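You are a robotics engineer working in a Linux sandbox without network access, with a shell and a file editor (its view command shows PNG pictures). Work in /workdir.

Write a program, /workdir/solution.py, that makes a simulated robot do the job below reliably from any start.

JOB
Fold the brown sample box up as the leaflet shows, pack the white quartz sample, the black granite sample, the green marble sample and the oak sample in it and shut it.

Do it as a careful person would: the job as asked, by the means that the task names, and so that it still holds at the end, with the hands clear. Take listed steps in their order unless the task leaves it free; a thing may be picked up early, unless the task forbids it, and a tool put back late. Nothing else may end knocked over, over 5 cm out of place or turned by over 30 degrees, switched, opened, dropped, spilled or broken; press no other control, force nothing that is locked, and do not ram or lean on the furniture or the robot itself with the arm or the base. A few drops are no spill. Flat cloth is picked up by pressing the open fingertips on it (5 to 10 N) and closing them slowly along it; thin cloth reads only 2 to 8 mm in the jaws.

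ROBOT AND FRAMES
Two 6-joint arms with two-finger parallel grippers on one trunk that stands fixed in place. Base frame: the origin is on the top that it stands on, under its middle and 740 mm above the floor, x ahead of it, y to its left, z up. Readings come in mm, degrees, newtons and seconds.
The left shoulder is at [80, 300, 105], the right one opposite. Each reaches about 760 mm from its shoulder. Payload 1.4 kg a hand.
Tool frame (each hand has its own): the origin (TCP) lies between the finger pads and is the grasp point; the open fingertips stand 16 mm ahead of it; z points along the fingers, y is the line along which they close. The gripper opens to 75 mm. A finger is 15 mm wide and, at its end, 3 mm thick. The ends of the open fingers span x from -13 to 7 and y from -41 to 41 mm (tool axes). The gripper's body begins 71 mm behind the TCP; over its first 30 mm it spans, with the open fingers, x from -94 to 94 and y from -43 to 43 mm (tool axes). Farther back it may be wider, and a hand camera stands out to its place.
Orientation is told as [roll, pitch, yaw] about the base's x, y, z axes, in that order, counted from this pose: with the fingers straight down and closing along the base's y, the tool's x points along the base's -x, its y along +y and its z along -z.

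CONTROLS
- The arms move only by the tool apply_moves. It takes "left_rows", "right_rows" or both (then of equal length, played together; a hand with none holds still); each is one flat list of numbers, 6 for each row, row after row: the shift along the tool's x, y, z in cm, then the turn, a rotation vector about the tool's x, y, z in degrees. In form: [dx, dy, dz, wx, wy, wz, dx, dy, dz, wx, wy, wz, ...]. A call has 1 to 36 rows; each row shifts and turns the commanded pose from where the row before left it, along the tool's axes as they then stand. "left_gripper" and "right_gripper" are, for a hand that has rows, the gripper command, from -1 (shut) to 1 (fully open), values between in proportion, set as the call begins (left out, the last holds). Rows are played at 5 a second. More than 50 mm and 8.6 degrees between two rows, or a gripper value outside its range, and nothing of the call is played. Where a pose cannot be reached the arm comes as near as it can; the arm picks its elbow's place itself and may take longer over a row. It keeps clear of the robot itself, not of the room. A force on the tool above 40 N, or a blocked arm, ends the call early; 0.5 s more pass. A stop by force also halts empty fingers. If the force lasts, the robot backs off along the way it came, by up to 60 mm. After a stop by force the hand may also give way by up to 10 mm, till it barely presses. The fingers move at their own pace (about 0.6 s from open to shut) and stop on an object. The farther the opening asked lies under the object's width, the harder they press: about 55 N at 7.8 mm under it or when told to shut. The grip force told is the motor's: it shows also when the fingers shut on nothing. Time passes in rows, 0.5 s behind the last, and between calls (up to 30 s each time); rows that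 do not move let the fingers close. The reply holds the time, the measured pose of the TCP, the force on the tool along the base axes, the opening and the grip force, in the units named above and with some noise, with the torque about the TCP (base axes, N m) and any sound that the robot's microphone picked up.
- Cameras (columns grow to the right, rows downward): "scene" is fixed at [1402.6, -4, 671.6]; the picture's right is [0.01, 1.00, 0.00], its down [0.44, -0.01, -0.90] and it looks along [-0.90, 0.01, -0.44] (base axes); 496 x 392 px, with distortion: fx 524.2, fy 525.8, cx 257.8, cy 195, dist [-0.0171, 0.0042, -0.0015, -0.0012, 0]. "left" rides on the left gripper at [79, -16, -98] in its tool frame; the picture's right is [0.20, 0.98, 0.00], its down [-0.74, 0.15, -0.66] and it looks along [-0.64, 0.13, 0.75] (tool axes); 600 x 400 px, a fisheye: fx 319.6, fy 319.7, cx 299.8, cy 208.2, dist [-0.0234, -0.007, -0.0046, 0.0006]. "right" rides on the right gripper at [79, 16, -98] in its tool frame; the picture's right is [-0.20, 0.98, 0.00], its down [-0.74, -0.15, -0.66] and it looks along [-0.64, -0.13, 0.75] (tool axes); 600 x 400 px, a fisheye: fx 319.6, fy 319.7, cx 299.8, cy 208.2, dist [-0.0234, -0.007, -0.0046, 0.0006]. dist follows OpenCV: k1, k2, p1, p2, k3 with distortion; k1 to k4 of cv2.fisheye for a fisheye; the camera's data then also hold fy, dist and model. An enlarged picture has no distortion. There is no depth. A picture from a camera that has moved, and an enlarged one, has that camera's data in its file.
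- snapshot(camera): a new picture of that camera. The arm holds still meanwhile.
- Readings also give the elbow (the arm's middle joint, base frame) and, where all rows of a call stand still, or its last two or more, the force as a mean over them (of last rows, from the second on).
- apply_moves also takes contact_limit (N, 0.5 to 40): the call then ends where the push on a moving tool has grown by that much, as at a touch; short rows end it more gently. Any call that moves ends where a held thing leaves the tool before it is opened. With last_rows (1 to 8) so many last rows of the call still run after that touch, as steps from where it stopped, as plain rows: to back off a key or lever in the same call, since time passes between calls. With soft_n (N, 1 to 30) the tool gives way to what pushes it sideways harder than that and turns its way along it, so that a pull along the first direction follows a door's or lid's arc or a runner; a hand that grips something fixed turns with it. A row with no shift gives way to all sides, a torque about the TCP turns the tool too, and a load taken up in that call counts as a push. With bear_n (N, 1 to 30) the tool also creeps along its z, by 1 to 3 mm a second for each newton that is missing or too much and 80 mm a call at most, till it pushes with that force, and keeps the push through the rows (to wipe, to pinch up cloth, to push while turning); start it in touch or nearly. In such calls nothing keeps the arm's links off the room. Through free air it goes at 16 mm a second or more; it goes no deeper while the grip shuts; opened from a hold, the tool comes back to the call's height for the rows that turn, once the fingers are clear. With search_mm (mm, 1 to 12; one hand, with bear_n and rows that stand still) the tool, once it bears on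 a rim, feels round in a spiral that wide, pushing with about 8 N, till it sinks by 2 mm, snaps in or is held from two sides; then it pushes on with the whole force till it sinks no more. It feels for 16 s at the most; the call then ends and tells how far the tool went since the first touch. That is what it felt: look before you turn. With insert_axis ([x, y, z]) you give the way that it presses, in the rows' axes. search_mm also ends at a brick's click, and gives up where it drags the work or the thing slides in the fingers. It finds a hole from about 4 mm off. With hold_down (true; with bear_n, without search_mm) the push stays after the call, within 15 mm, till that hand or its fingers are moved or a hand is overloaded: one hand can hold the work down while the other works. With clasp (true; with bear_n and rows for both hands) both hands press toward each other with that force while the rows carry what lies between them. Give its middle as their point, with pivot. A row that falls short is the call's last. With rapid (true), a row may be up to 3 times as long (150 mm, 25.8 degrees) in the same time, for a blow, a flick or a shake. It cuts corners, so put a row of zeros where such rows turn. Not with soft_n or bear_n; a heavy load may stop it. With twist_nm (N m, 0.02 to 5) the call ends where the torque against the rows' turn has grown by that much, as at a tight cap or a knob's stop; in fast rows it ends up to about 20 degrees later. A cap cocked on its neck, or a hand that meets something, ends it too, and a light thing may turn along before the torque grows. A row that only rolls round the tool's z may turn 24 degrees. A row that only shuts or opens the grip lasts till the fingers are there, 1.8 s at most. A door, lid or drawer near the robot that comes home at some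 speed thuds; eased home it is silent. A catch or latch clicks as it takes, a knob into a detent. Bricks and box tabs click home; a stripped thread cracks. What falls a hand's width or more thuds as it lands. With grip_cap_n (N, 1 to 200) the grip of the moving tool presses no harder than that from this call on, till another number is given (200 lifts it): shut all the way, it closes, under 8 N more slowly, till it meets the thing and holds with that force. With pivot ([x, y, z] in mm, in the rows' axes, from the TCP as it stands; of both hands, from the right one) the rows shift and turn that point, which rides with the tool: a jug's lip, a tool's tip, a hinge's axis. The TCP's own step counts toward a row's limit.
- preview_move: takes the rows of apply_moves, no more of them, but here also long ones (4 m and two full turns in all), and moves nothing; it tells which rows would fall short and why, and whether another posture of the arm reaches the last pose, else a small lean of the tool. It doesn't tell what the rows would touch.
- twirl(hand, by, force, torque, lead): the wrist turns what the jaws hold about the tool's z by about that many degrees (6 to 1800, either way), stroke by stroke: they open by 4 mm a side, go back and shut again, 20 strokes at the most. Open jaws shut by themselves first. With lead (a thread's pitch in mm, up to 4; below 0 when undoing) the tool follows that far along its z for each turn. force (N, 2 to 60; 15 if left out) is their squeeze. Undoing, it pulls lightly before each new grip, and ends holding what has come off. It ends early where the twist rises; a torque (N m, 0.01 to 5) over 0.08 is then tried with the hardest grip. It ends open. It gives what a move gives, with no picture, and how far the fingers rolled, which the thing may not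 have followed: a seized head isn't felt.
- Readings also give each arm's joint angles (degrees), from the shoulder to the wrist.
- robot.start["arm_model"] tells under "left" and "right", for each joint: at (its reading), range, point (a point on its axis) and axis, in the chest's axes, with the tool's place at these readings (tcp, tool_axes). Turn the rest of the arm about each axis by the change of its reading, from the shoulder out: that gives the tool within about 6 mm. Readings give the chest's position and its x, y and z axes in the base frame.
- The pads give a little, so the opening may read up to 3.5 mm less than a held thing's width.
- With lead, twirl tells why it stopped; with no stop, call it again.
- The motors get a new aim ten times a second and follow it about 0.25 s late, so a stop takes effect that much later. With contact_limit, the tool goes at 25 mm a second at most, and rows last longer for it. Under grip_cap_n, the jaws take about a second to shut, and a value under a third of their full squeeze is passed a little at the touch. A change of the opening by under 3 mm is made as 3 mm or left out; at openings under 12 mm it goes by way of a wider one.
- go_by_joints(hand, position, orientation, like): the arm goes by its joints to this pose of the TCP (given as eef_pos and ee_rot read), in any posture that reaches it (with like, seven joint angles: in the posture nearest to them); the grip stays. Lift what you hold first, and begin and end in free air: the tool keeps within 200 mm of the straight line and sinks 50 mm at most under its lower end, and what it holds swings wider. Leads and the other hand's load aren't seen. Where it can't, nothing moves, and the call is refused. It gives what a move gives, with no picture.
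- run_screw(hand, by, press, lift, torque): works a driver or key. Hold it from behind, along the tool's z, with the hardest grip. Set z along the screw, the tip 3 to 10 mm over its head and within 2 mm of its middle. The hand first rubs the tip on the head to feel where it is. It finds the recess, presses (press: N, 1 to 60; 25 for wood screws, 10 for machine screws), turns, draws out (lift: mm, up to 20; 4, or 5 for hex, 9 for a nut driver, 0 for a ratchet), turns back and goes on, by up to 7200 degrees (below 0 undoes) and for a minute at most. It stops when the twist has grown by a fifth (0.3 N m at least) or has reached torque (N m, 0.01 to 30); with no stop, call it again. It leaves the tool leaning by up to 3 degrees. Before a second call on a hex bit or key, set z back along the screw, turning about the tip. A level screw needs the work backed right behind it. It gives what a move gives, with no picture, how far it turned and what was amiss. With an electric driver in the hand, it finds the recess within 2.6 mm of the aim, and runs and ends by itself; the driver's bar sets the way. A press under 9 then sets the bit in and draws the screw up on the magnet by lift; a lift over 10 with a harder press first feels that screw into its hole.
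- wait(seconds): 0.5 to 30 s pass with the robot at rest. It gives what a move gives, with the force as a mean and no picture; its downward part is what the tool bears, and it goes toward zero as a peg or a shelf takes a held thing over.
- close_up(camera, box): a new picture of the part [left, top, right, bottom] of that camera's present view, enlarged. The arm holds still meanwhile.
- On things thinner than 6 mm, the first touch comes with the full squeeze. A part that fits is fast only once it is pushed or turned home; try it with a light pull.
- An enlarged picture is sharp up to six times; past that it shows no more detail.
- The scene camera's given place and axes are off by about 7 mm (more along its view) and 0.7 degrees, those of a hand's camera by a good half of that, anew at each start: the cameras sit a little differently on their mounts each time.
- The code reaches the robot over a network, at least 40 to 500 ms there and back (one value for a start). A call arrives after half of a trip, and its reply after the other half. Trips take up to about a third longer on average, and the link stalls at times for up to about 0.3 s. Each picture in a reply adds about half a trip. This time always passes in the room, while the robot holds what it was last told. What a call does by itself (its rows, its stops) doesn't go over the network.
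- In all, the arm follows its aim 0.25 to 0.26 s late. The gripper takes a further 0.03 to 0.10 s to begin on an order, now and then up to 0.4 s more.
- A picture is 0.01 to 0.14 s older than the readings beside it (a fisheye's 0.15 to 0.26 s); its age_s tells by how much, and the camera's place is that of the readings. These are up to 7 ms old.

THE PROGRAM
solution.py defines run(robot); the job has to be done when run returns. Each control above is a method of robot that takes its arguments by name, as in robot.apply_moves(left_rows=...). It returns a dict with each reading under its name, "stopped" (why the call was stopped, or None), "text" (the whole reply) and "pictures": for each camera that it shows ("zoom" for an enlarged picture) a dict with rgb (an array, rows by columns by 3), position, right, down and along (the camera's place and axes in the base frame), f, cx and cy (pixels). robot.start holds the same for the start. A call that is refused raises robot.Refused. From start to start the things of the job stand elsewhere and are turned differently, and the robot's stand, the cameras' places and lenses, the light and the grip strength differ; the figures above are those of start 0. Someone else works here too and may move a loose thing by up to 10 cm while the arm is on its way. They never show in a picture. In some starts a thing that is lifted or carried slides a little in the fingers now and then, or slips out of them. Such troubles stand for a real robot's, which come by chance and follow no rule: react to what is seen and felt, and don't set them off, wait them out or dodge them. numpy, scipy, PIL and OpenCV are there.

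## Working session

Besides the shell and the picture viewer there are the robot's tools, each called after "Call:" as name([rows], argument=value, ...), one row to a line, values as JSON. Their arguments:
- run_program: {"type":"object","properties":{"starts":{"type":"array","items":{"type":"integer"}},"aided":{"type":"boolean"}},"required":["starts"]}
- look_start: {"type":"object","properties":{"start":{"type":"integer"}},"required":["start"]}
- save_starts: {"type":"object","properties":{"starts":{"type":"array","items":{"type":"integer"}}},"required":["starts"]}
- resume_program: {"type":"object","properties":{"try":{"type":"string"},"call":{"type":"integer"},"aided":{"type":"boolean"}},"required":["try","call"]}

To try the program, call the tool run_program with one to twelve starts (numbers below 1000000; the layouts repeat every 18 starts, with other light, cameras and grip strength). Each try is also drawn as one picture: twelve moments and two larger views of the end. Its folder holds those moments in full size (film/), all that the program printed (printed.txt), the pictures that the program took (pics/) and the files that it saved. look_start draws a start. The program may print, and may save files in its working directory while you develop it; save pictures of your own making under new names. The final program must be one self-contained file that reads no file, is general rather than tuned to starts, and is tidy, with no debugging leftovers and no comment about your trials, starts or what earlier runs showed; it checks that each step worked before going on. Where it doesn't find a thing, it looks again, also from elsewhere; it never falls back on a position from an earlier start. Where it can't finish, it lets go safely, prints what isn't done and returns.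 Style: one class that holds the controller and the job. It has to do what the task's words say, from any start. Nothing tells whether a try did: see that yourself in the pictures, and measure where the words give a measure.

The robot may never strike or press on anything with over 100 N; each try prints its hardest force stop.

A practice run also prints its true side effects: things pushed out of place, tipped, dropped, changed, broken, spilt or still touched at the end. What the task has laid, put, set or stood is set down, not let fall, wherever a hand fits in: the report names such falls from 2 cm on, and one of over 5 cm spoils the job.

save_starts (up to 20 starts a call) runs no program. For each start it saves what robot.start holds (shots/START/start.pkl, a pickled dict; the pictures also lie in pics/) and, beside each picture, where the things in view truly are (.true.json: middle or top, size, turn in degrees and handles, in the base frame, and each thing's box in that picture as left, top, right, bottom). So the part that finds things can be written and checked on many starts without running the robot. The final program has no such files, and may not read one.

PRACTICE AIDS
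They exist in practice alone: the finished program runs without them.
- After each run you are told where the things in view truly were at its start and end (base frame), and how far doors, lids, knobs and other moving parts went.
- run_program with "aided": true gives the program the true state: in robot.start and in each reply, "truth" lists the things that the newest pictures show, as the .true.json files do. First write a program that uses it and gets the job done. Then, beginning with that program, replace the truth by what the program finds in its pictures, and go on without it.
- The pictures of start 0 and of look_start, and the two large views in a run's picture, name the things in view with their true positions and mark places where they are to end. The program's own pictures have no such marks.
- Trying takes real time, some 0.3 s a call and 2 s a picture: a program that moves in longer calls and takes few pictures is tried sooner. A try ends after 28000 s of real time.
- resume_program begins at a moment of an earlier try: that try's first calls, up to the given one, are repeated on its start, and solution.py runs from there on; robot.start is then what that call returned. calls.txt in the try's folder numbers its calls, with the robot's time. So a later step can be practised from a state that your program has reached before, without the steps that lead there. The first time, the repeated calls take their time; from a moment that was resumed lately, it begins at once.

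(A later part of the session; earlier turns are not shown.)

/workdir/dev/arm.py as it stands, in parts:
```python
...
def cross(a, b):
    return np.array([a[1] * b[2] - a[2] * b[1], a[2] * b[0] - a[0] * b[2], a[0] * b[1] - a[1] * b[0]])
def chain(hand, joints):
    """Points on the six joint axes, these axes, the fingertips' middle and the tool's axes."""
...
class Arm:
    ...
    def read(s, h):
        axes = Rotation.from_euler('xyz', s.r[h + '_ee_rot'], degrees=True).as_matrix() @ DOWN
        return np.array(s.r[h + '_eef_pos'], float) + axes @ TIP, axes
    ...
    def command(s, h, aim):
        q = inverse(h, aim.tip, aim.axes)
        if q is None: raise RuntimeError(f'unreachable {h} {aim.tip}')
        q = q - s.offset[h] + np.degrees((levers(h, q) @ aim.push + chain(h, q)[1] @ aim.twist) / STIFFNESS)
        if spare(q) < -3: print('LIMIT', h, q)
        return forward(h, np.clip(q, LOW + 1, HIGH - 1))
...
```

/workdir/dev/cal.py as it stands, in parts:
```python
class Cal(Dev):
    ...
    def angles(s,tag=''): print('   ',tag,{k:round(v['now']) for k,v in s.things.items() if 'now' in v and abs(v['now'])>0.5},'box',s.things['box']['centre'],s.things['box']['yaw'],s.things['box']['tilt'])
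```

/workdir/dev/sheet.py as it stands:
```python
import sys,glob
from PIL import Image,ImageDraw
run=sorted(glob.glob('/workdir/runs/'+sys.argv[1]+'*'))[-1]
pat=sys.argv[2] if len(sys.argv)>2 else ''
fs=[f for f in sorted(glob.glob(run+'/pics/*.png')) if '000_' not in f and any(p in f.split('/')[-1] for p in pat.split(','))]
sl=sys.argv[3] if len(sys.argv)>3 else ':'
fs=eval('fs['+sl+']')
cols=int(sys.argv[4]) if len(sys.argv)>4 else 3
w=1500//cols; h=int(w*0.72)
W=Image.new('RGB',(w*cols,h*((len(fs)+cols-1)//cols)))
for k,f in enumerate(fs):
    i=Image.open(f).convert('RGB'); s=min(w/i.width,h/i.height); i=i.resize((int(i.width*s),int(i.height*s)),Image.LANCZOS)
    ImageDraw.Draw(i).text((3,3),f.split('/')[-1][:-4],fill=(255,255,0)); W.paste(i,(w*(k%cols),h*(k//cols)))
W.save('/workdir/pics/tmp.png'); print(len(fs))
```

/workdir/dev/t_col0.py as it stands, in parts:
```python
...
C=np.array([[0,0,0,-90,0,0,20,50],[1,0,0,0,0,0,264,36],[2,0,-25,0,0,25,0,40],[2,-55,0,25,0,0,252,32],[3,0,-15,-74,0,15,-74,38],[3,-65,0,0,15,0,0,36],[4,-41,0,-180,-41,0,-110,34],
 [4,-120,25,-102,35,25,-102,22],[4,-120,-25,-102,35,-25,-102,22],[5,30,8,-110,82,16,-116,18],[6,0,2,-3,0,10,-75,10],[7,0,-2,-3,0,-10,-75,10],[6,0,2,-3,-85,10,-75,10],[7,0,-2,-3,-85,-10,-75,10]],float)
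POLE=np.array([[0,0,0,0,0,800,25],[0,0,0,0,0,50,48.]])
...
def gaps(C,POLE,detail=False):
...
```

```bash
cd /workdir; python3 dev/sheet.py 039 zoom : 3; tail -50 runs/039_start6/printed.txt | cut -c1-170
```

```text
3
above  287s r -0.5,-72.7,60.0 e-0.5,-0.7,0.0 F0.1,0.0,-0.1 op0 | LFE=90 IW=102 WT=77 FW=90 LS=89 RFE=90 RS=89 LBE=74 RBE=69 | 274 -47 2 75 0
on     289s r -0.6,-72.4,49.7 e-0.6,-0.4,2.7 F0.3,0.1,-1.3 op0 | LFE=90 IW=102 WT=77 FW=90 LS=89 RFE=90 RS=89 LBE=74 RBE=69 | 274 -47 2 75 0
seat   290s r -0.7,-72.1,47.9 e-0.7,-0.1,0.9 F0.4,-0.1,-6.4 op0 | LFE=90 IW=98 WT=81 FW=90 LS=89 RFE=90 RS=89 LBE=74 RBE=69 | 274 -47 2 75 0 heard: click, click
seat   291s r -0.7,-72.2,47.1 e-0.7,-0.2,0.1 F0.6,-0.3,-12.0 op0 | LFE=90 IW=98 WT=81 FW=90 LS=89 RFE=90 RS=89 LBE=74 RBE=69 | 274 -47 2 75 0
seat   292s r -0.2,-71.1,45.2 e-0.2,0.9,-1.8 F0.6,-0.6,-19.1 op0 | LFE=90 IW=95 WT=84 FW=90 LS=89 RFE=90 RS=89 LBE=74 RBE=69 | 274 -47 2 75 0
off    294s r -1.0,-71.9,90.7 e-1.0,0.1,-1.3 F0.1,-0.2,0.5 op0 | LFE=90 IW=94 WT=85 FW=89 LS=89 RFE=90 RS=89 LBE=74 RBE=69 | 274 -47 2 75 0
grip   301s r -0.6,-74.2,24.0 e-0.6,-1.2,2.0 F0.3,0.0,-1.0 op9 | LFE=90 IW=96 WT=85 FW=90 LS=89 RFE=90 RS=89 LBE=74 RBE=69 | 273 -47 2 75 0
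moved  305s r 20.0,-185.3,24.3 e-0.3,-1.0,0.3 F0.1,0.1,-0.1 op9 | LFE=90 IW=96 WT=85 FW=90 LS=89 RFE=90 RS=89 LBE=74 RBE=69 | 384 -61 4 83 0
left   309s r 19.4,-185.3,82.9 e-0.9,-1.0,0.9 F0.1,0.1,-0.3 op36 | LFE=90 IW=95 WT=84 FW=89 LS=89 RFE=90 RS=89 LBE=74 RBE=69 | 383 -60 2 83 0
MARK moved 173
load   320s LFE=90 IW=95 WT=84 FW=89 LS=89 RFE=90 RS=89 LBE=74 RBE=68 | 384 -61 2 83 0 pad 33.6 1.2 op 41.2 F [15.6  0.9 -5.3]
STOPPED stopped in row 2 (right hand): the arm was blocked (hand on something outside); the commanded pose is now the measured one
['right hand out of reach, approached as far as the arm can: row 2 (row 2: the arm would meet the other arm; short by 8.0 mm and 1.0 degrees)']
th15   321s LFE=90 IW=95 WT=84 FW=89 LS=89 RFE=90 RS=89 LBE=74 RBE=68 | 379 -64 2 84 0 pad 45.3 4.4 op 40.0 F [0. 0. 0.]
['right hand out of reach, approached as far as the arm can: row 2 (row 2: the arm would meet the other arm; short by 6.0 mm and 1.0 degrees)']
th36   322s LFE=90 IW=95 WT=84 FW=89 LS=89 RFE=90 RS=89 LBE=74 RBE=68 | 382 -59 2 81 0 pad -0.5 11.4 op 40.0 F [8.  0.5 4.7]
let    324s LFE=90 IW=95 WT=84 FW=89 LS=89 RFE=90 RS=89 LBE=74 RBE=68 | 382 -58 2 81 0 pad 127.0 11.5 op 40.0 F [11.2  0.3  3.1]
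load   327s LFE=90 IW=95 WT=84 FW=89 LS=89 RFE=90 RS=89 LBE=74 RBE=68 | 382 -58 2 81 0 pad 71.3 3.5 op 40.0 F [ 19.3  -0.2 -13.9]
th25   329s LFE=90 IW=95 WT=84 FW=89 LS=89 RFE=90 RS=89 LBE=74 RBE=68 | 382 -58 2 81 0 pad 29.8 23.6 op 40.0 F [14.7  0.6 -8.4]
th45   330s LFE=90 IW=95 WT=84 FW=89 LS=89 RFE=90 RS=89 LBE=74 RBE=68 | 382 -58 2 81 0 pad 39.5 24.6 op 40.0 F [10.9  0.5 -2.4]
th60   331s LFE=90 IW=95 WT=84 FW=89 LS=89 RFE=90 RS=89 LBE=74 RBE=68 | 382 -58 2 81 0 pad 46.6 22.3 op 40.0 F [8.9 0.2 3.5]
th85   333s LFE=90 IW=95 WT=84 FW=89 LS=89 RFE=90 RS=89 LBE=74 RBE=68 | 382 -58 2 81 0 pad 41.1 16.0 op 40.0 F [ 7.3 -0.4 11.1]
free   334s LFE=90 IW=95 WT=84 FW=89 LS=89 RFE=90 RS=89 LBE=74 RBE=68 | 382 -58 2 81 0 pad 100.8 48.5 op 40.0 F [10.2 -1.1 14.3]
push   338s LFE=90 IW=95 WT=84 FW=89 LS=89 RFE=90 RS=89 LBE=74 RBE=68 | 382 -57 2 81 0 pad 65.8 18.3 op 0.0 F [ 9.5 -0.2 10.5]
push   340s LFE=90 IW=95 WT=84 FW=89 LS=89 RFE=90 RS=89 LBE=74 RBE=68 | 382 -57 2 81 0 pad 45.4 9.1 op 0.0 F [ 8.5 -0.9 14.3]
push   341s LFE=90 IW=95 WT=84 FW=89 LS=89 RFE=90 RS=89 LBE=74 RBE=68 | 382 -57 2 81 0 pad 47.7 1.1 op 0.0 F [ 8.3 -0.3 11.3]
push   342s LFE=90 IW=95 WT=84 FW=89 LS=89 RFE=90 RS=89 LBE=74 RBE=68 | 382 -57 2 81 0 pad 48.1 0.8 op 0.0 F [7.9 0.3 6. ]
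off    345s LFE=90 IW=95 WT=84 FW=89 LS=89 RFE=90 RS=89 LBE=74 RBE=68 | 382 -57 2 81 0 pad 97.6 83.9 op 0.0 F [10.1 -1.2 11.9]
MARK lw 196
["right hand out of reach, approached as far as the arm can: row 3 (row 3: the arm would meet the robot's body; short by 4.0 mm and 0.0 degrees)"]
load   352s LFE=90 IW=95 WT=84 FW=89 LS=89 RFE=90 RS=89 LBE=74 RBE=68 | 365 -83 2 87 0 pad -51.6 35.7 op 40.0 F [-4.4 -0.3 -7.1]
th15   354s LFE=90 IW=95 WT=84 FW=89 LS=89 RFE=90 RS=89 LBE=74 RBE=68 | 366 -82 2 87 0 pad -63.1 53.3 op 40.0 F [-4.1 -0.3 -7.5]
th36   355s LFE=90 IW=95 WT=84 FW=89 LS=89 RFE=90 RS=89 LBE=74 RBE=68 | 366 -82 2 87 0 pad -74.2 49.8 op 40.0 F [-2.8 -0.3 -6.6]
let    357s LFE=90 IW=95 WT=84 FW=89 LS=89 RFE=90 RS=89 LBE=74 RBE=68 | 363 -86 2 87 0 pad 45.2 28.9 op 40.0 F [-1.4  0.3 -7.4]
load   360s LFE=90 IW=95 WT=84 FW=89 LS=89 RFE=90 RS=89 LBE=74 RBE=68 | 363 -86 2 87 0 pad -25.0 35.3 op 40.0 F [-4.5 -0.3 -7.6]
th25   362s LFE=90 IW=95 WT=84 FW=89 LS=89 RFE=90 RS=89 LBE=74 RBE=68 | 363 -86 2 87 0 pad -41.5 57.8 op 40.0 F [-3.9 -0.5 -7.2]
th45   363s LFE=90 IW=95 WT=84 FW=89 LS=89 RFE=90 RS=89 LBE=74 RBE=68 | 363 -86 2 87 0 pad -33.1 57.2 op 40.0 F [-3.5 -0.1 -7.8]
th60   364s LFE=90 IW=95 WT=84 FW=89 LS=89 RFE=90 RS=89 LBE=74 RBE=68 | 363 -86 2 87 0 pad -28.3 55.2 op 40.0 F [-2.9 -0.  -8. ]
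th85   366s LFE=90 IW=95 WT=84 FW=89 LS=89 RFE=90 RS=89 LBE=74 RBE=68 | 363 -86 2 87 0 pad -34.9 50.9 op 40.0 F [-2.1  0.  -7.5]
free   367s LFE=90 IW=95 WT=84 FW=89 LS=89 RFE=90 RS=89 LBE=74 RBE=68 | 362 -88 2 87 0 pad 25.3 69.8 op 40.0 F [-0.7  0.2 -5.8]
push   371s LFE=90 IW=95 WT=84 FW=89 LS=89 RFE=90 RS=89 LBE=74 RBE=68 | 362 -88 2 87 0 pad -12.2 49.8 op 0.0 F [-2.   0.3 -8.3]
push   373s LFE=90 IW=95 WT=84 FW=89 LS=89 RFE=90 RS=89 LBE=74 RBE=68 | 362 -88 2 87 0 pad -35.5 44.1 op 0.0 F [-1.8  0.2 -7.9]
push   374s LFE=90 IW=95 WT=84 FW=89 LS=89 RFE=90 RS=89 LBE=74 RBE=68 | 362 -88 2 87 0 pad -31.6 28.8 op 0.0 F [-1.2  0.5 -8.1]
push   375s LFE=90 IW=95 WT=84 FW=89 LS=89 RFE=90 RS=89 LBE=74 RBE=68 | 362 -88 2 87 0 pad -28.3 22.8 op 0.0 F [-0.9  0.5 -8.6]
off    378s LFE=90 IW=95 WT=84 FW=89 LS=89 RFE=90 RS=89 LBE=74 RBE=68 | 362 -88 2 87 0 pad 31.7 105.9 op 0.0 F [-1.   0.6 -6.3]
MARK rw 218
```

View /workdir/pics/tmp.png

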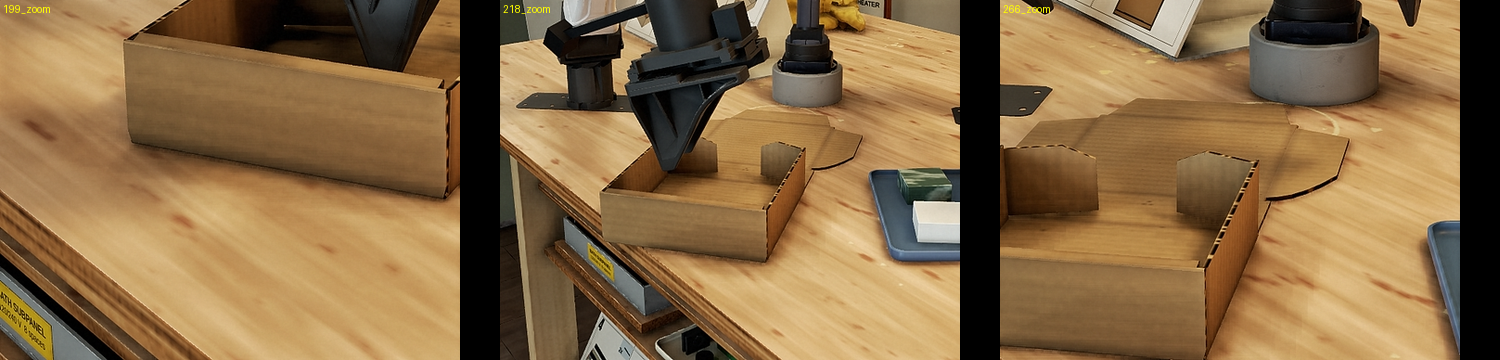

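```bash
cd /workdir/dev; cat > t_col1.py <<'E'
exec(open('t_col0.py').read())
keep=np.array([ (s[0]==0) or ('other arm' not in s[1] and s[2]==1) for s in S])
arm=np.array(['other arm' in s[1] for s in S])
def show(C):
    g,l=gaps(C,POLE,True)
    import collections
    for name,m in (('arm-arm',keep&hit&arm),('self',keep&hit&~arm)):
        print(name,m.sum(),np.percentile(g[m],[0,5,25,50,75,95,100]))
        d=collections.defaultdict(list)
        for a,b in zip(g[m],l[m]): d['-'.join(sorted(b.split('-')))].append(a)
        for k,v in sorted(d.items(),key=lambda x:-len(x[1]))[:14]: print('   ',k,len(v),np.percentile(v,[0,50,100]))
    m=keep&~hit; print('free',m.sum(),np.percentile(g[m],[0,5,25]))
C[7]=[4,-72,22,-102,-10,22,-102,24]; C[8]=[4,-72,-22,-102,-10,-22,-102,24]
show(C)
E
python3 t_col1.py
```

```text
Counter({'ok': 622, ('he other arm', True): 581, ("robot's body", True): 246, ("robot's body", False): 140, ('he shoulder)', False): 34, ('he other arm', False): 27})
arm-arm 473 [-51.3 -35.5 -16.9  -5.    1.6  10.5  16.7]
    j5-j5 132 [-18.4  -2.1  15.5]
    j4-j5 47 [-6.6  1.5 11. ]
    bar1-cam 36 [-39.1 -24.2   4.1]
    cam-j5 31 [-11.1   7.   16.7]
    bar2-cam 31 [-40.  -23.    5.7]
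    body-cam 22 [-51.3 -33.5   3. ]
    bar1-bar1 20 [-26.2 -10.9  10.8]
    bar2-bar2 17 [-41.  -15.9  -4.7]
    cam-f3 16 [-27.5 -19.9   6.7]
    bar1-j5 15 [-7.6  0.9 10.8]
    bar2-j5 15 [-10.3  -1.7   6.2]
    bar1-bar2 13 [-35.7 -12.7  11.5]
    fore-j5 11 [-0.7  9.3 16.3]
    cam-cam 10 [-24.7 -11.5   6.7]
self 246 [-59.7 -47.  -18.1  -1.5  11.2  25.1  50.7]
    cam-ownupper 30 [-6.6  5.5 20.9]
    cam-pole0 26 [-35.6 -13.5   0.5]
    j5-pole0 24 [-58.  -39.1  -4. ]
    cam-ownbase 19 [-11.8   4.5  38.6]
    f2-ownupper 14 [ 8.7 14.6 50.7]
    f1-ownupper 14 [12.2 14.6 22.5]
    j4-pole0 14 [-59.7 -34.3  39.3]
    f2-pole1 11 [-14.1  -6.6   8.1]
    f1-ownbase 10 [ 2.8 10.9 25.8]
    f4-pole1 10 [-5.2 -1.2  8.2]
    f3-pole0 8 [-29.4 -22.8  -8.9]
    f4-pole0 7 [-33.1 -15.2  -7.1]
    f2-ownbase 7 [ 1.8 15.2 37.7]
    f1-pole1 6 [-13.    3.    4.5]
free 53 [-41.7 -39.2 -28.2]
```

```bash
mkdir -p /workdir/src; cd /workdir/src; cat > a_geometry.py <<'E'
"""Folds a flat mailer box as its leaflet shows, packs four samples in it and shuts it.

Lengths are in mm, angles in degrees, forces in N. Points are in the base frame unless they are said
to be in the box's frame: origin in the middle of its floor, X to its right, Y toward its lid.
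"""
from collections import namedtuple
from itertools import product

import cv2
import numpy as np
from scipy import ndimage, optimize
from scipy.spatial.transform import Rotation

# ------------------------------------------------------------------------------------ geometry

EX, EY, UP = np.eye(3)
ZERO = np.zeros(3)
DOWN = np.diag([-1., 1., -1.])


def cos_sin(degrees):
    return np.cos(np.radians(degrees)), np.sin(np.radians(degrees))


def wrap(degrees):
    return (degrees + 180) % 360 - 180


def length(vectors):
    return np.linalg.norm(vectors, axis=-1)


def dot(a, b):
    return (a * b).sum(-1)


def toward(azimuth):
    c, s = cos_sin(azimuth)
    return np.stack([c, s, 0 * c], -1)


def azimuth_of(vector):
    return np.degrees(np.arctan2(vector[..., 1], vector[..., 0]))


def turn_by(vector):
    return cv2.Rodrigues(np.radians(np.asarray(vector, float)))[0]


def turn_of(axes):
    return np.degrees(Rotation.from_matrix(axes).as_rotvec())


def tool(heading, lean=0., lean_to=0.):
    """Axes of a hand that points down, its camera behind `heading`, its wrist leant toward `lean_to`."""
    return turn_by(lean * toward(lean_to + 90)) @ turn_by(heading * UP) @ DOWN


def fingers(along, edge):
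    """Axes of a hand whose fingers point `along`, with their straight edge toward `edge`."""
    x = edge - along * (edge @ along)
    x = x / length(x)
    return np.stack([x, np.cross(along, x), along], 1)


# ------------------------------------------------------------------------------------ the arms

HANDS = ('left', 'right')
OTHER = {'left': 'right', 'right': 'left'}
SIDE = {'left': 1, 'right': -1}
FOOT = {hand: np.array([60., 300. * SIDE[hand], 105.]) for hand in HANDS}
LOW = np.array([-148., -88., 2., -88., -88., -118.])
HIGH = np.array([148., 118., 175., 88., 88., 118.])
STIFFNESS = np.array([80., 80., 80., 10., 10., 10.])          # N m / rad
UPPER_ARM, FOREARM, FOREARM_BEND, WRIST_LINK = 264., 252.24, 13.76, 74.
TIP = np.array([-3., 0., 16.])                                # the fingertips' middle, from the TCP
WRIST_TO_TIP = np.array([44., 0., 166.3]) + TIP


def links(hand, joints):
    """Origins [..., 5, 3] and axes [..., 5, 3, 3] of foot, upper arm, forearm, wrist and fingertips."""
    swing, q2, q3, q4, q5, q6 = np.moveaxis(joints, -1, 0)
    out, side = toward(swing), toward(swing + 90)

    def pitched(angle):
        c, s = cos_sin(angle[..., None])
        return np.stack([c * out - s * UP, side, s * out + c * UP], -1)

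    foot, upper, fore, wrist = map(pitched, (0 * q2, q2, q2 + q3 - FOREARM_BEND, q2 + q3 + q4))
    (c5, s5), (c6, s6) = cos_sin(q5[..., None]), cos_sin(q6[..., None])
    across = c5 * side - s5 * wrist[..., 2]
    tip = np.stack([c6 * wrist[..., 0] + s6 * across, c6 * across - s6 * wrist[..., 0],
                    c5 * wrist[..., 2] + s5 * side], -1)
    steps = [FOOT[hand] + 0 * out, 20 * out, UPPER_ARM * upper[..., 2],
             FOREARM * fore[..., 2] + WRIST_LINK * wrist[..., 2], tip @ WRIST_TO_TIP]
    return np.cumsum(np.stack(steps, -2), -2), np.stack([foot, upper, fore, wrist, tip], -3)


def forward(hand, joints):
    origins, axes = links(hand, joints)
    return origins[..., 4, :], axes[..., 4, :, :]


def inverse(hand, tip, axes):
    """Joint angles for a pose of the fingertips; not a number where it lies beyond the arm's length."""
    wrist = tip - axes @ WRIST_TO_TIP - FOOT[hand]
    swing = azimuth_of(wrist)
    out, side, x, z = toward(swing), toward(swing + 90), axes[..., 0], axes[..., 2]
    pitch = np.degrees(np.arctan2(dot(z, out), z[..., 2]))
    pitch = (pitch + 45) % 360 - 45
    c, s = cos_sin(pitch)
    far, high = dot(wrist, out) - WRIST_LINK * s - 20, wrist[..., 2] - WRIST_LINK * c
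    cosine = (far ** 2 + high ** 2 - UPPER_ARM ** 2 - FOREARM ** 2) / (2 * UPPER_ARM * FOREARM)
    bend = np.arccos(np.where(abs(cosine) <= 1, cosine, np.nan))
    q2 = np.degrees(np.arctan2(far, high) - np.arctan2(FOREARM * np.sin(bend), UPPER_ARM + FOREARM * np.cos(bend)))
    q3 = np.degrees(bend) + FOREARM_BEND
    level = c[..., None] * out - s[..., None] * UP
    q5 = np.degrees(np.arcsin(np.clip(dot(z, side), -1, 1)))
    q6 = np.degrees(np.arctan2(dot(np.cross(level, x), z), dot(level, x)))
    return np.stack([swing, q2, q3, pitch - q2 - q3, q5, q6], -1)


def spare(joints):
    """How far the joints are from their limits."""
    return np.nan_to_num(np.minimum(joints - LOW, HIGH - joints), nan=-99.).min(-1)


def levers(hand, joints):
    """Joint torques (N m) for each newton of push at the fingertips, and for each N m of twist."""
    origins, axes = links(hand, joints)
    points = origins[..., [0, 1, 2, 3, 3, 3], :]
    points[..., 3, :] -= WRIST_LINK * axes[..., 3, :, 2]
    side = axes[..., 0, :, 1]
    about = np.stack([axes[..., 0, :, 2], side, side, side, -axes[..., 3, :, 0], axes[..., 4, :, 2]], -2)
    return np.cross(about, origins[..., 4:, :] - points) / 1000, about


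def bent(hand, joints, push, twist):
    """The joint angles to ask for, so that the soft arm stands at `joints` while it pushes and twists."""
    per_push, per_twist = levers(hand, joints)
    return joints + np.degrees((dot(per_push, push[..., None, :]) + dot(per_twist, twist[..., None, :])) / STIFFNESS)


# An arm's bulk as balls: link, middle in that link's axes, radius. The fingers' balls come last.
BULK = np.array(
    [(0, 0, 0, z, 56) for z in (-65, 0)]
    + [(1, 0, 0, z, 42) for z in (60, 115, 170, 220, 264)]
    + [(2, -55 + 55 * t, 0, 25 + 227 * t, 37) for t in np.linspace(0, .85, 6)]
    + [(3, 0, 0, -74, 48)] + [(3, x, 0, 0, 42) for x in (-65, -25, 15)]
    + [(4, -41, 0, -145, 33)] + [(4, x, y, -102, 24) for x in (-72, -41, -10) for y in (-22, 22)]
    + [(4, 40, -8, -110, 17), (4, 82, -16, -116, 19)]
    + [(4, x, y * (r - 5), z, r) for x, z, r in ((0, -6, 6), (0, -28, 9), (0, -56, 12), (-25, -30, 9), (-52, -58, 12))
       for y in (-1, 1)], float)
RADII = BULK[:, 4]
FIRST_WRIST, FIRST_FINGER = 13, len(BULK) - 10
POLE_RADIUS, POLE_FOOT_RADIUS, POLE_FOOT_HEIGHT = 28., 50., 95.


def balls(hand, joints, opening):
    """Middles [..., ball, 3] of the balls that make up an arm."""
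    origins, axes = links(hand, np.nan_to_num(joints))
    link, local = BULK[:, 0].astype(int), BULK[:, 1:4] * [1, SIDE[hand], 1]
    middles = origins[..., link, :] + dot(axes[..., link, :, :], local[:, None, :])
    apart = np.sign(local[FIRST_FINGER:, 1:2]) * np.asarray(opening)[..., None, None] / 2
    middles[..., FIRST_FINGER:, :] += apart * axes[..., 4:, :, 1]
    return middles


def gap_between(a, radii_a, b, radii_b):
    """The least gap between two sets of balls."""
    square = dot(a, a)[..., :, None] + dot(b, b)[..., None, :] - 2 * a @ np.swapaxes(b, -1, -2)
    return (np.sqrt(np.maximum(square, 0)) - radii_a[:, None] - radii_b).min((-1, -2))


def gap_to_robot(middles):
    """An arm's least gap to the camera pole, to the table and to its own foot and upper arm."""
    rest, radii = middles[..., 2:, :], RADII[2:]
    out = length(rest[..., :2])
    pole = np.minimum(out - POLE_RADIUS, np.maximum(out - POLE_FOOT_RADIUS, rest[..., 2] - POLE_FOOT_HEIGHT)) - radii
    table = middles[..., 2:FIRST_FINGER, 2] - RADII[2:FIRST_FINGER]
    own = gap_between(middles[..., FIRST_WRIST + 4:, :], RADII[FIRST_WRIST + 4:], middles[..., :7, :], RADII[:7]) - 12
    return np.minimum(np.minimum(pole.min(-1), table.min(-1)), own)
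E
cd ../dev; cat > t_col2.py <<'E'
exec(open('t_col0.py').read())
N={}; exec(open('../src/a_geometry.py').read(),N)
for h in HANDS:
    T=np.array([s[3][h][0] for s in S]); A=np.array([s[3][h][1] for s in S]); q=N['inverse'](h,T,A); q0=np.array([inverse(h,*s[3][h]) for s in S]); print(abs(q-q0).max(), abs(N['forward'](h,q)[0]-T).max(),abs(N['levers'](h,q)[0][5]-levers(h,q0[5])).max(),abs(N['levers'](h,q[5])[1]-chain(h,q0[5])[1]).max())
    N[h]=N['balls'](h,q,OP*2)
g=N['gap_between'](N['left'],N['RADII'],N['right'],N['RADII']); gs=np.minimum(N['gap_to_robot'](N['left']),N['gap_to_robot'](N['right']))
arm=np.array(['other arm' in s[1] for s in S])
print(np.percentile(g[hit&arm&(OP==0)],[0,5,25,50,75,95,100])); print(np.percentile(gs[hit&~arm],[0,5,25,50,75,95,100]))
E
python3 t_col2.py
```

```text
Counter({'ok': 622, ('he other arm', True): 581, ("robot's body", True): 246, ("robot's body", False): 140, ('he shoulder)', False): 34, ('he other arm', False): 27})
0.0007851117916395367 2.5579538487363607e-13 5.551115123125783e-17 5.551115123125783e-17
0.0007851117913233452 3.126388037344441e-13 5.551115123125783e-17 5.030698080332741e-16
[-40.  -28.4 -18.3 -11.8  -4.5   2.9   9.7]
[-71.9 -52.6 -22.   -8.9  -0.5  12.6  38.3]
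```

```bash
cd /workdir/src; cat > b_box.py <<'E'


# ------------------------------------------------------------------------------------ the box

CARD = 3.
HALF, WALL = 76.5, 48.                  # the floor's half width between creases; the walls' height
EAR_CREASE, TOP_CREASE, INNER_CREASE = 73.2, -124.5, -131.2
LID_CREASE, FLAP_CREASE, WING_CREASE = 124.5, 267.7, 71.8
FRONT_END, FLAP_END = -175.5, 307.
Panel = namedtuple('Panel', 'parent crease outward outline')


def mirrored(half):
    return half + [(-x, y) for x, y in reversed(half)]


def flat_panels():
    """Each panel of the flat blank: what it hangs on, a point of that crease, its way outward, its outline."""
    panels = {
        'floor': Panel(None, None, None, mirrored([(HALF, -HALF), (HALF, HALF)])),
        'front wall': Panel('floor', (0, -HALF), -EY, mirrored([(75.5, TOP_CREASE), (75.5, -HALF)])),
        'wall top': Panel('front wall', (0, TOP_CREASE), -EY, mirrored([(72.5, INNER_CREASE), (72.5, TOP_CREASE)])),
        'inner wall': Panel('wall top', (0, INNER_CREASE), -EY, mirrored([(71.7, FRONT_END), (71.7, INNER_CREASE)])),
        'back wall': Panel('floor', (0, HALF), EY, mirrored([(75.5, HALF), (75.5, LID_CREASE)])),
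        'lid': Panel('back wall', (0, LID_CREASE), EY, mirrored([(WING_CREASE, LID_CREASE), (WING_CREASE, FLAP_CREASE)])),
        'lid flap': Panel('lid', (0, FLAP_CREASE), EY, mirrored([(66, FLAP_CREASE), (55, FLAP_END)]))}
    for name, sign in (('left', -1), ('right', 1)):
        def outline(*points):
            return [(sign * x, y) for x, y in points[::sign]]

        side = f'{name} side'
        panels[side] = Panel('floor', (sign * HALF, 0), sign * EX, outline(
            (HALF, -EAR_CREASE), (124.3, -EAR_CREASE), (124.3, EAR_CREASE), (HALF, EAR_CREASE)))
        panels[f'{name} front ear'] = Panel(side, (0, -EAR_CREASE), -EY, outline(
            (78.5, -131.7), (111, -131.7), (122.4, -113), (122.4, -EAR_CREASE), (78.5, -EAR_CREASE)))
        panels[f'{name} back ear'] = Panel(side, (0, EAR_CREASE), EY, outline(
            (78.5, EAR_CREASE), (122.4, EAR_CREASE), (122.4, 110), (113, 129.3), (78.5, 129.3)))
        panels[f'{name} lid wing'] = Panel('lid', (sign * WING_CREASE, 0), sign * EX, outline(
            (WING_CREASE, 131.5), (84, 134), (101, 152), (111, 176), (111, 245), (WING_CREASE, 259)))
    return panels


PANELS = flat_panels()
CREASES = [name for name in PANELS if name != 'floor']


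def folded(angles):
    """For each panel the turn and the shift that take it from the flat blank to its place in the box's frame."""
    places = {'floor': (np.eye(3), ZERO)}
    for name in CREASES:
        panel = PANELS[name]
        point = np.array([*panel.crease, CARD / 2])
        turn = turn_by(angles[name] * np.array([panel.outward[1], -panel.outward[0], 0]))
        axes, shift = places[panel.parent]
        places[name] = axes @ turn, axes @ (point - turn @ point) + shift
    return places


def gap_to_box(middles, radii, angles, names=PANELS):
    """The least gap between balls, given in the box's frame, and these panels."""
    places, gaps = folded(angles), []
    for name in names:
        axes, shift = places[name]
        outline = np.array(PANELS[name].outline)
        flat = (middles - shift) @ axes
        beyond = flat - np.clip(flat, [*outline.min(0), 0], [*outline.max(0), CARD])
        gaps.append((length(beyond) - radii).min(-1))
    return np.min(gaps, 0)


# A pose of the fingertips, with the force and the torque (N m) that they exert and the opening of the jaws.
Aim = namedtuple('Aim', 'tip axes jaws push twist', defaults=[0., ZERO, ZERO])


def raised(aim, by):
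    return Aim(aim.tip + by * UP, aim.axes, aim.jaws)


def drawn_back(aim, by):
    return Aim(aim.tip - by * aim.axes[:, 2], aim.axes, aim.jaws)


def by_finger(point, axes, jaws, finger, push=ZERO):
    """The aim that puts the pad of one finger (1 or -1 along the tool's y) on a point."""
    lever = axes[:, 1] * finger * jaws / 2
    return Aim(point - lever, axes, jaws, push, np.cross(lever, push) / 1000)


def stacked(aims):
    return Aim(*(np.array(field, float) for field in zip(*aims)))


def carried(aim, axes, origin):
    """An aim, or a stack of aims, that is given in a frame, told in the frame outside."""
    back = np.swapaxes(axes, -1, -2)
    if axes.ndim > 2:
        axes, origin = axes[:, None], origin[:, None]
    return Aim(aim.tip @ back + origin, axes @ aim.axes, aim.jaws, aim.push @ back, aim.twist @ back)


def frame_of(place):
    """Axes and origin of a thing that stands at (x, y, yaw), or of a stack of them."""
    place = np.asarray(place, float)
    x = toward(place[..., 2])
    return np.stack([x, toward(place[..., 2] + 90), UP + 0 * x], -1), place * [1, 1, 0]


def bulk(hand, aim):
    """How far an aim is from the joints' limits, and the arm's balls, as it stands and as it is asked to."""
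    joints = inverse(hand, aim.tip, aim.axes)
    asked = bent(hand, np.nan_to_num(joints), aim.push, aim.twist)
    return np.minimum(spare(joints), spare(asked)), balls(hand, joints, aim.jaws), balls(hand, asked, aim.jaws)
E
cat > c_motion.py <<'E'


class BoxPacker:
    """The controller and the job. A step that fails raises RuntimeError."""

    def __init__(self, robot):
        self.robot = robot
        self.reading = robot.start
        self.offset = {hand: np.zeros(6) for hand in HANDS}
        self.trim = {hand: np.zeros(6) for hand in HANDS}
        self.sent = {hand: self.read(hand) for hand in HANDS}
        self.aim = {hand: Aim(*self.sent[hand], 75.) for hand in HANDS}
        self.heard = ''

    # -------------------------------------------------------------------------------- moving

    def call(self, control, **arguments):
        reply = getattr(self.robot, control)(**arguments)
        if 'left_eef_pos' in reply:
            self.reading = reply
        self.heard += ''.join(line for line in reply['text'].split('\n') if line.startswith('heard'))
        return reply

    def read(self, hand):
        """The fingertips' pose as the motors tell it."""
        axes = Rotation.from_euler('xyz', self.reading[f'{hand}_ee_rot'], degrees=True).as_matrix() @ DOWN
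        return np.array(self.reading[f'{hand}_eef_pos'], float) + axes @ TIP, axes

    def joints(self, hand):
        return inverse(hand, *self.read(hand)) + self.offset[hand]

    def pose(self, hand):
        return forward(hand, self.joints(hand))

    def jaws(self, hand):
        return self.reading[f'{hand}_opening']

    def felt(self, hand):
        """The force that the fingertips exert, from how far the soft joints trail their command."""
        joints = inverse(hand, *self.read(hand))
        torque = STIFFNESS * np.radians(inverse(hand, *self.sent[hand]) - self.trim[hand] - joints)
        weight = np.array([1, 1, 1, 4, 4, 4.])
        return np.linalg.lstsq(levers(hand, joints)[0] * weight[:, None], torque * weight, rcond=None)[0]

    def resync(self, hand):
        """In free air: gives the arm a known command, from which the rows count on."""
        tip, axes = self.read(hand)
        tip = tip + 10 * UP
        self.call('go_by_joints', hand=hand, position=(tip - axes @ TIP).tolist(),
                  orientation=Rotation.from_matrix(axes @ DOWN).as_euler('xyz', degrees=True).tolist())
        self.sent[hand] = tip, axes
        self.aim[hand] = Aim(*self.pose(hand), self.aim[hand].jaws)

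    def move(self, ways, mm=30., still=0):
        """Takes the hands through their lists of aims together, by at most `mm` a row."""
        steps = {hand: [] for hand in ways}
        for index in range(max(map(len, ways.values()))):
            legs = {hand: (self.aim[hand], way[min(index, len(way) - 1)]) for hand, way in ways.items()}
            turns = {hand: turn_of(a.axes.T @ b.axes) for hand, (a, b) in legs.items()}
            count = int(np.ceil(max(max(length(b.tip - a.tip) / mm, length(turns[hand]) / 8, length(b.push - a.push) / 3.5, .5)
                                    for hand, (a, b) in legs.items())))
            for hand, (a, b) in legs.items():
                steps[hand] += [Aim(a.tip + t * (b.tip - a.tip), a.axes @ turn_by(t * turns[hand]), b.jaws,
                                    a.push + t * (b.push - a.push), a.twist + t * (b.twist - a.twist))
                                for t in np.arange(1, count + 1) / count]
                self.aim[hand] = b
        poses = {}
        for hand, aims in steps.items():
            aims = stacked(aims + aims[-1:] * still)
            joints = inverse(hand, aims.tip, aims.axes)
            if spare(joints).min() < -8:
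                self.aim.update({hand: Aim(*self.pose(hand), self.jaws(hand)) for hand in ways})
                raise RuntimeError(f'the {hand} hand does not reach')
            asked = bent(hand, joints, aims.push, aims.twist) - self.offset[hand] + self.trim[hand]
            poses[hand] = list(zip(*forward(hand, np.clip(asked, LOW + 1, HIGH - 1))))
        self.play(poses)

    def play(self, poses):
        """Sends poses as rows. The jaws get the opening of the hands' last aims."""
        index, count = 0, len(next(iter(poses.values())))
        while index < count:
            rows, reached = {hand: [] for hand in poses}, []
            while index < count and len(reached) < 36:
                shifts, turns = {}, {}
                for hand in poses:
                    (tip, axes), (next_tip, next_axes) = self.sent[hand], poses[hand][index]
                    shifts[hand] = (next_tip - next_axes @ TIP - tip + axes @ TIP) @ axes
                    turns[hand] = turn_of(axes.T @ next_axes)
                parts = 1 + int(max(max(length(shifts[hand]) / 49, length(turns[hand]) / 8.5) for hand in poses))
                for hand in poses:
                    tip, axes = self.sent[hand]
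                    rows[hand] += [*(shifts[hand] / parts / 10), *(turns[hand] / parts)]
                    next_axes = axes @ turn_by(turns[hand] / parts)
                    self.sent[hand] = tip + axes @ shifts[hand] / parts + (next_axes - axes) @ TIP, next_axes
                reached.append(index)
                index += parts == 1
            reply = self.call('apply_moves', **{f'{hand}_rows': np.round(rows[hand], 4).tolist() for hand in poses},
                              **{f'{hand}_gripper': float(np.clip(self.aim[hand].jaws / 37.5 - 1, -1, 1)) for hand in poses})
            if reply['stopped']:
                self.sent = {hand: self.read(hand) for hand in HANDS}
                if 'left the tool' in reply['stopped']:
                    index = reached[int(re.search(r'row (\d+)|$', reply['stopped']).group(1) or len(reached)) - 1]
                    continue
            if reply['stopped'] or 'short by' in reply['text']:
                self.aim = {hand: Aim(*self.pose(hand), self.aim[hand].jaws) for hand in HANDS}
                raise RuntimeError(reply['stopped'] or 'a move fell short')
E
sed -i 's/^from collections import namedtuple/import re\nfrom collections import namedtuple/' a_geometry.py
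grep -h "left the tool" ../runs/03*/printed.txt | head -3
```

```text
STOPPED stopped in row 2 (right hand): the held thing left the tool; the commanded pose is now the measured one
STOPPED stopped in row 2 (right hand): the held thing left the tool; the commanded pose is now the measured one
STOPPED stopped in row 3 (right hand): the held thing left the tool; the commanded pose is now the measured one
```

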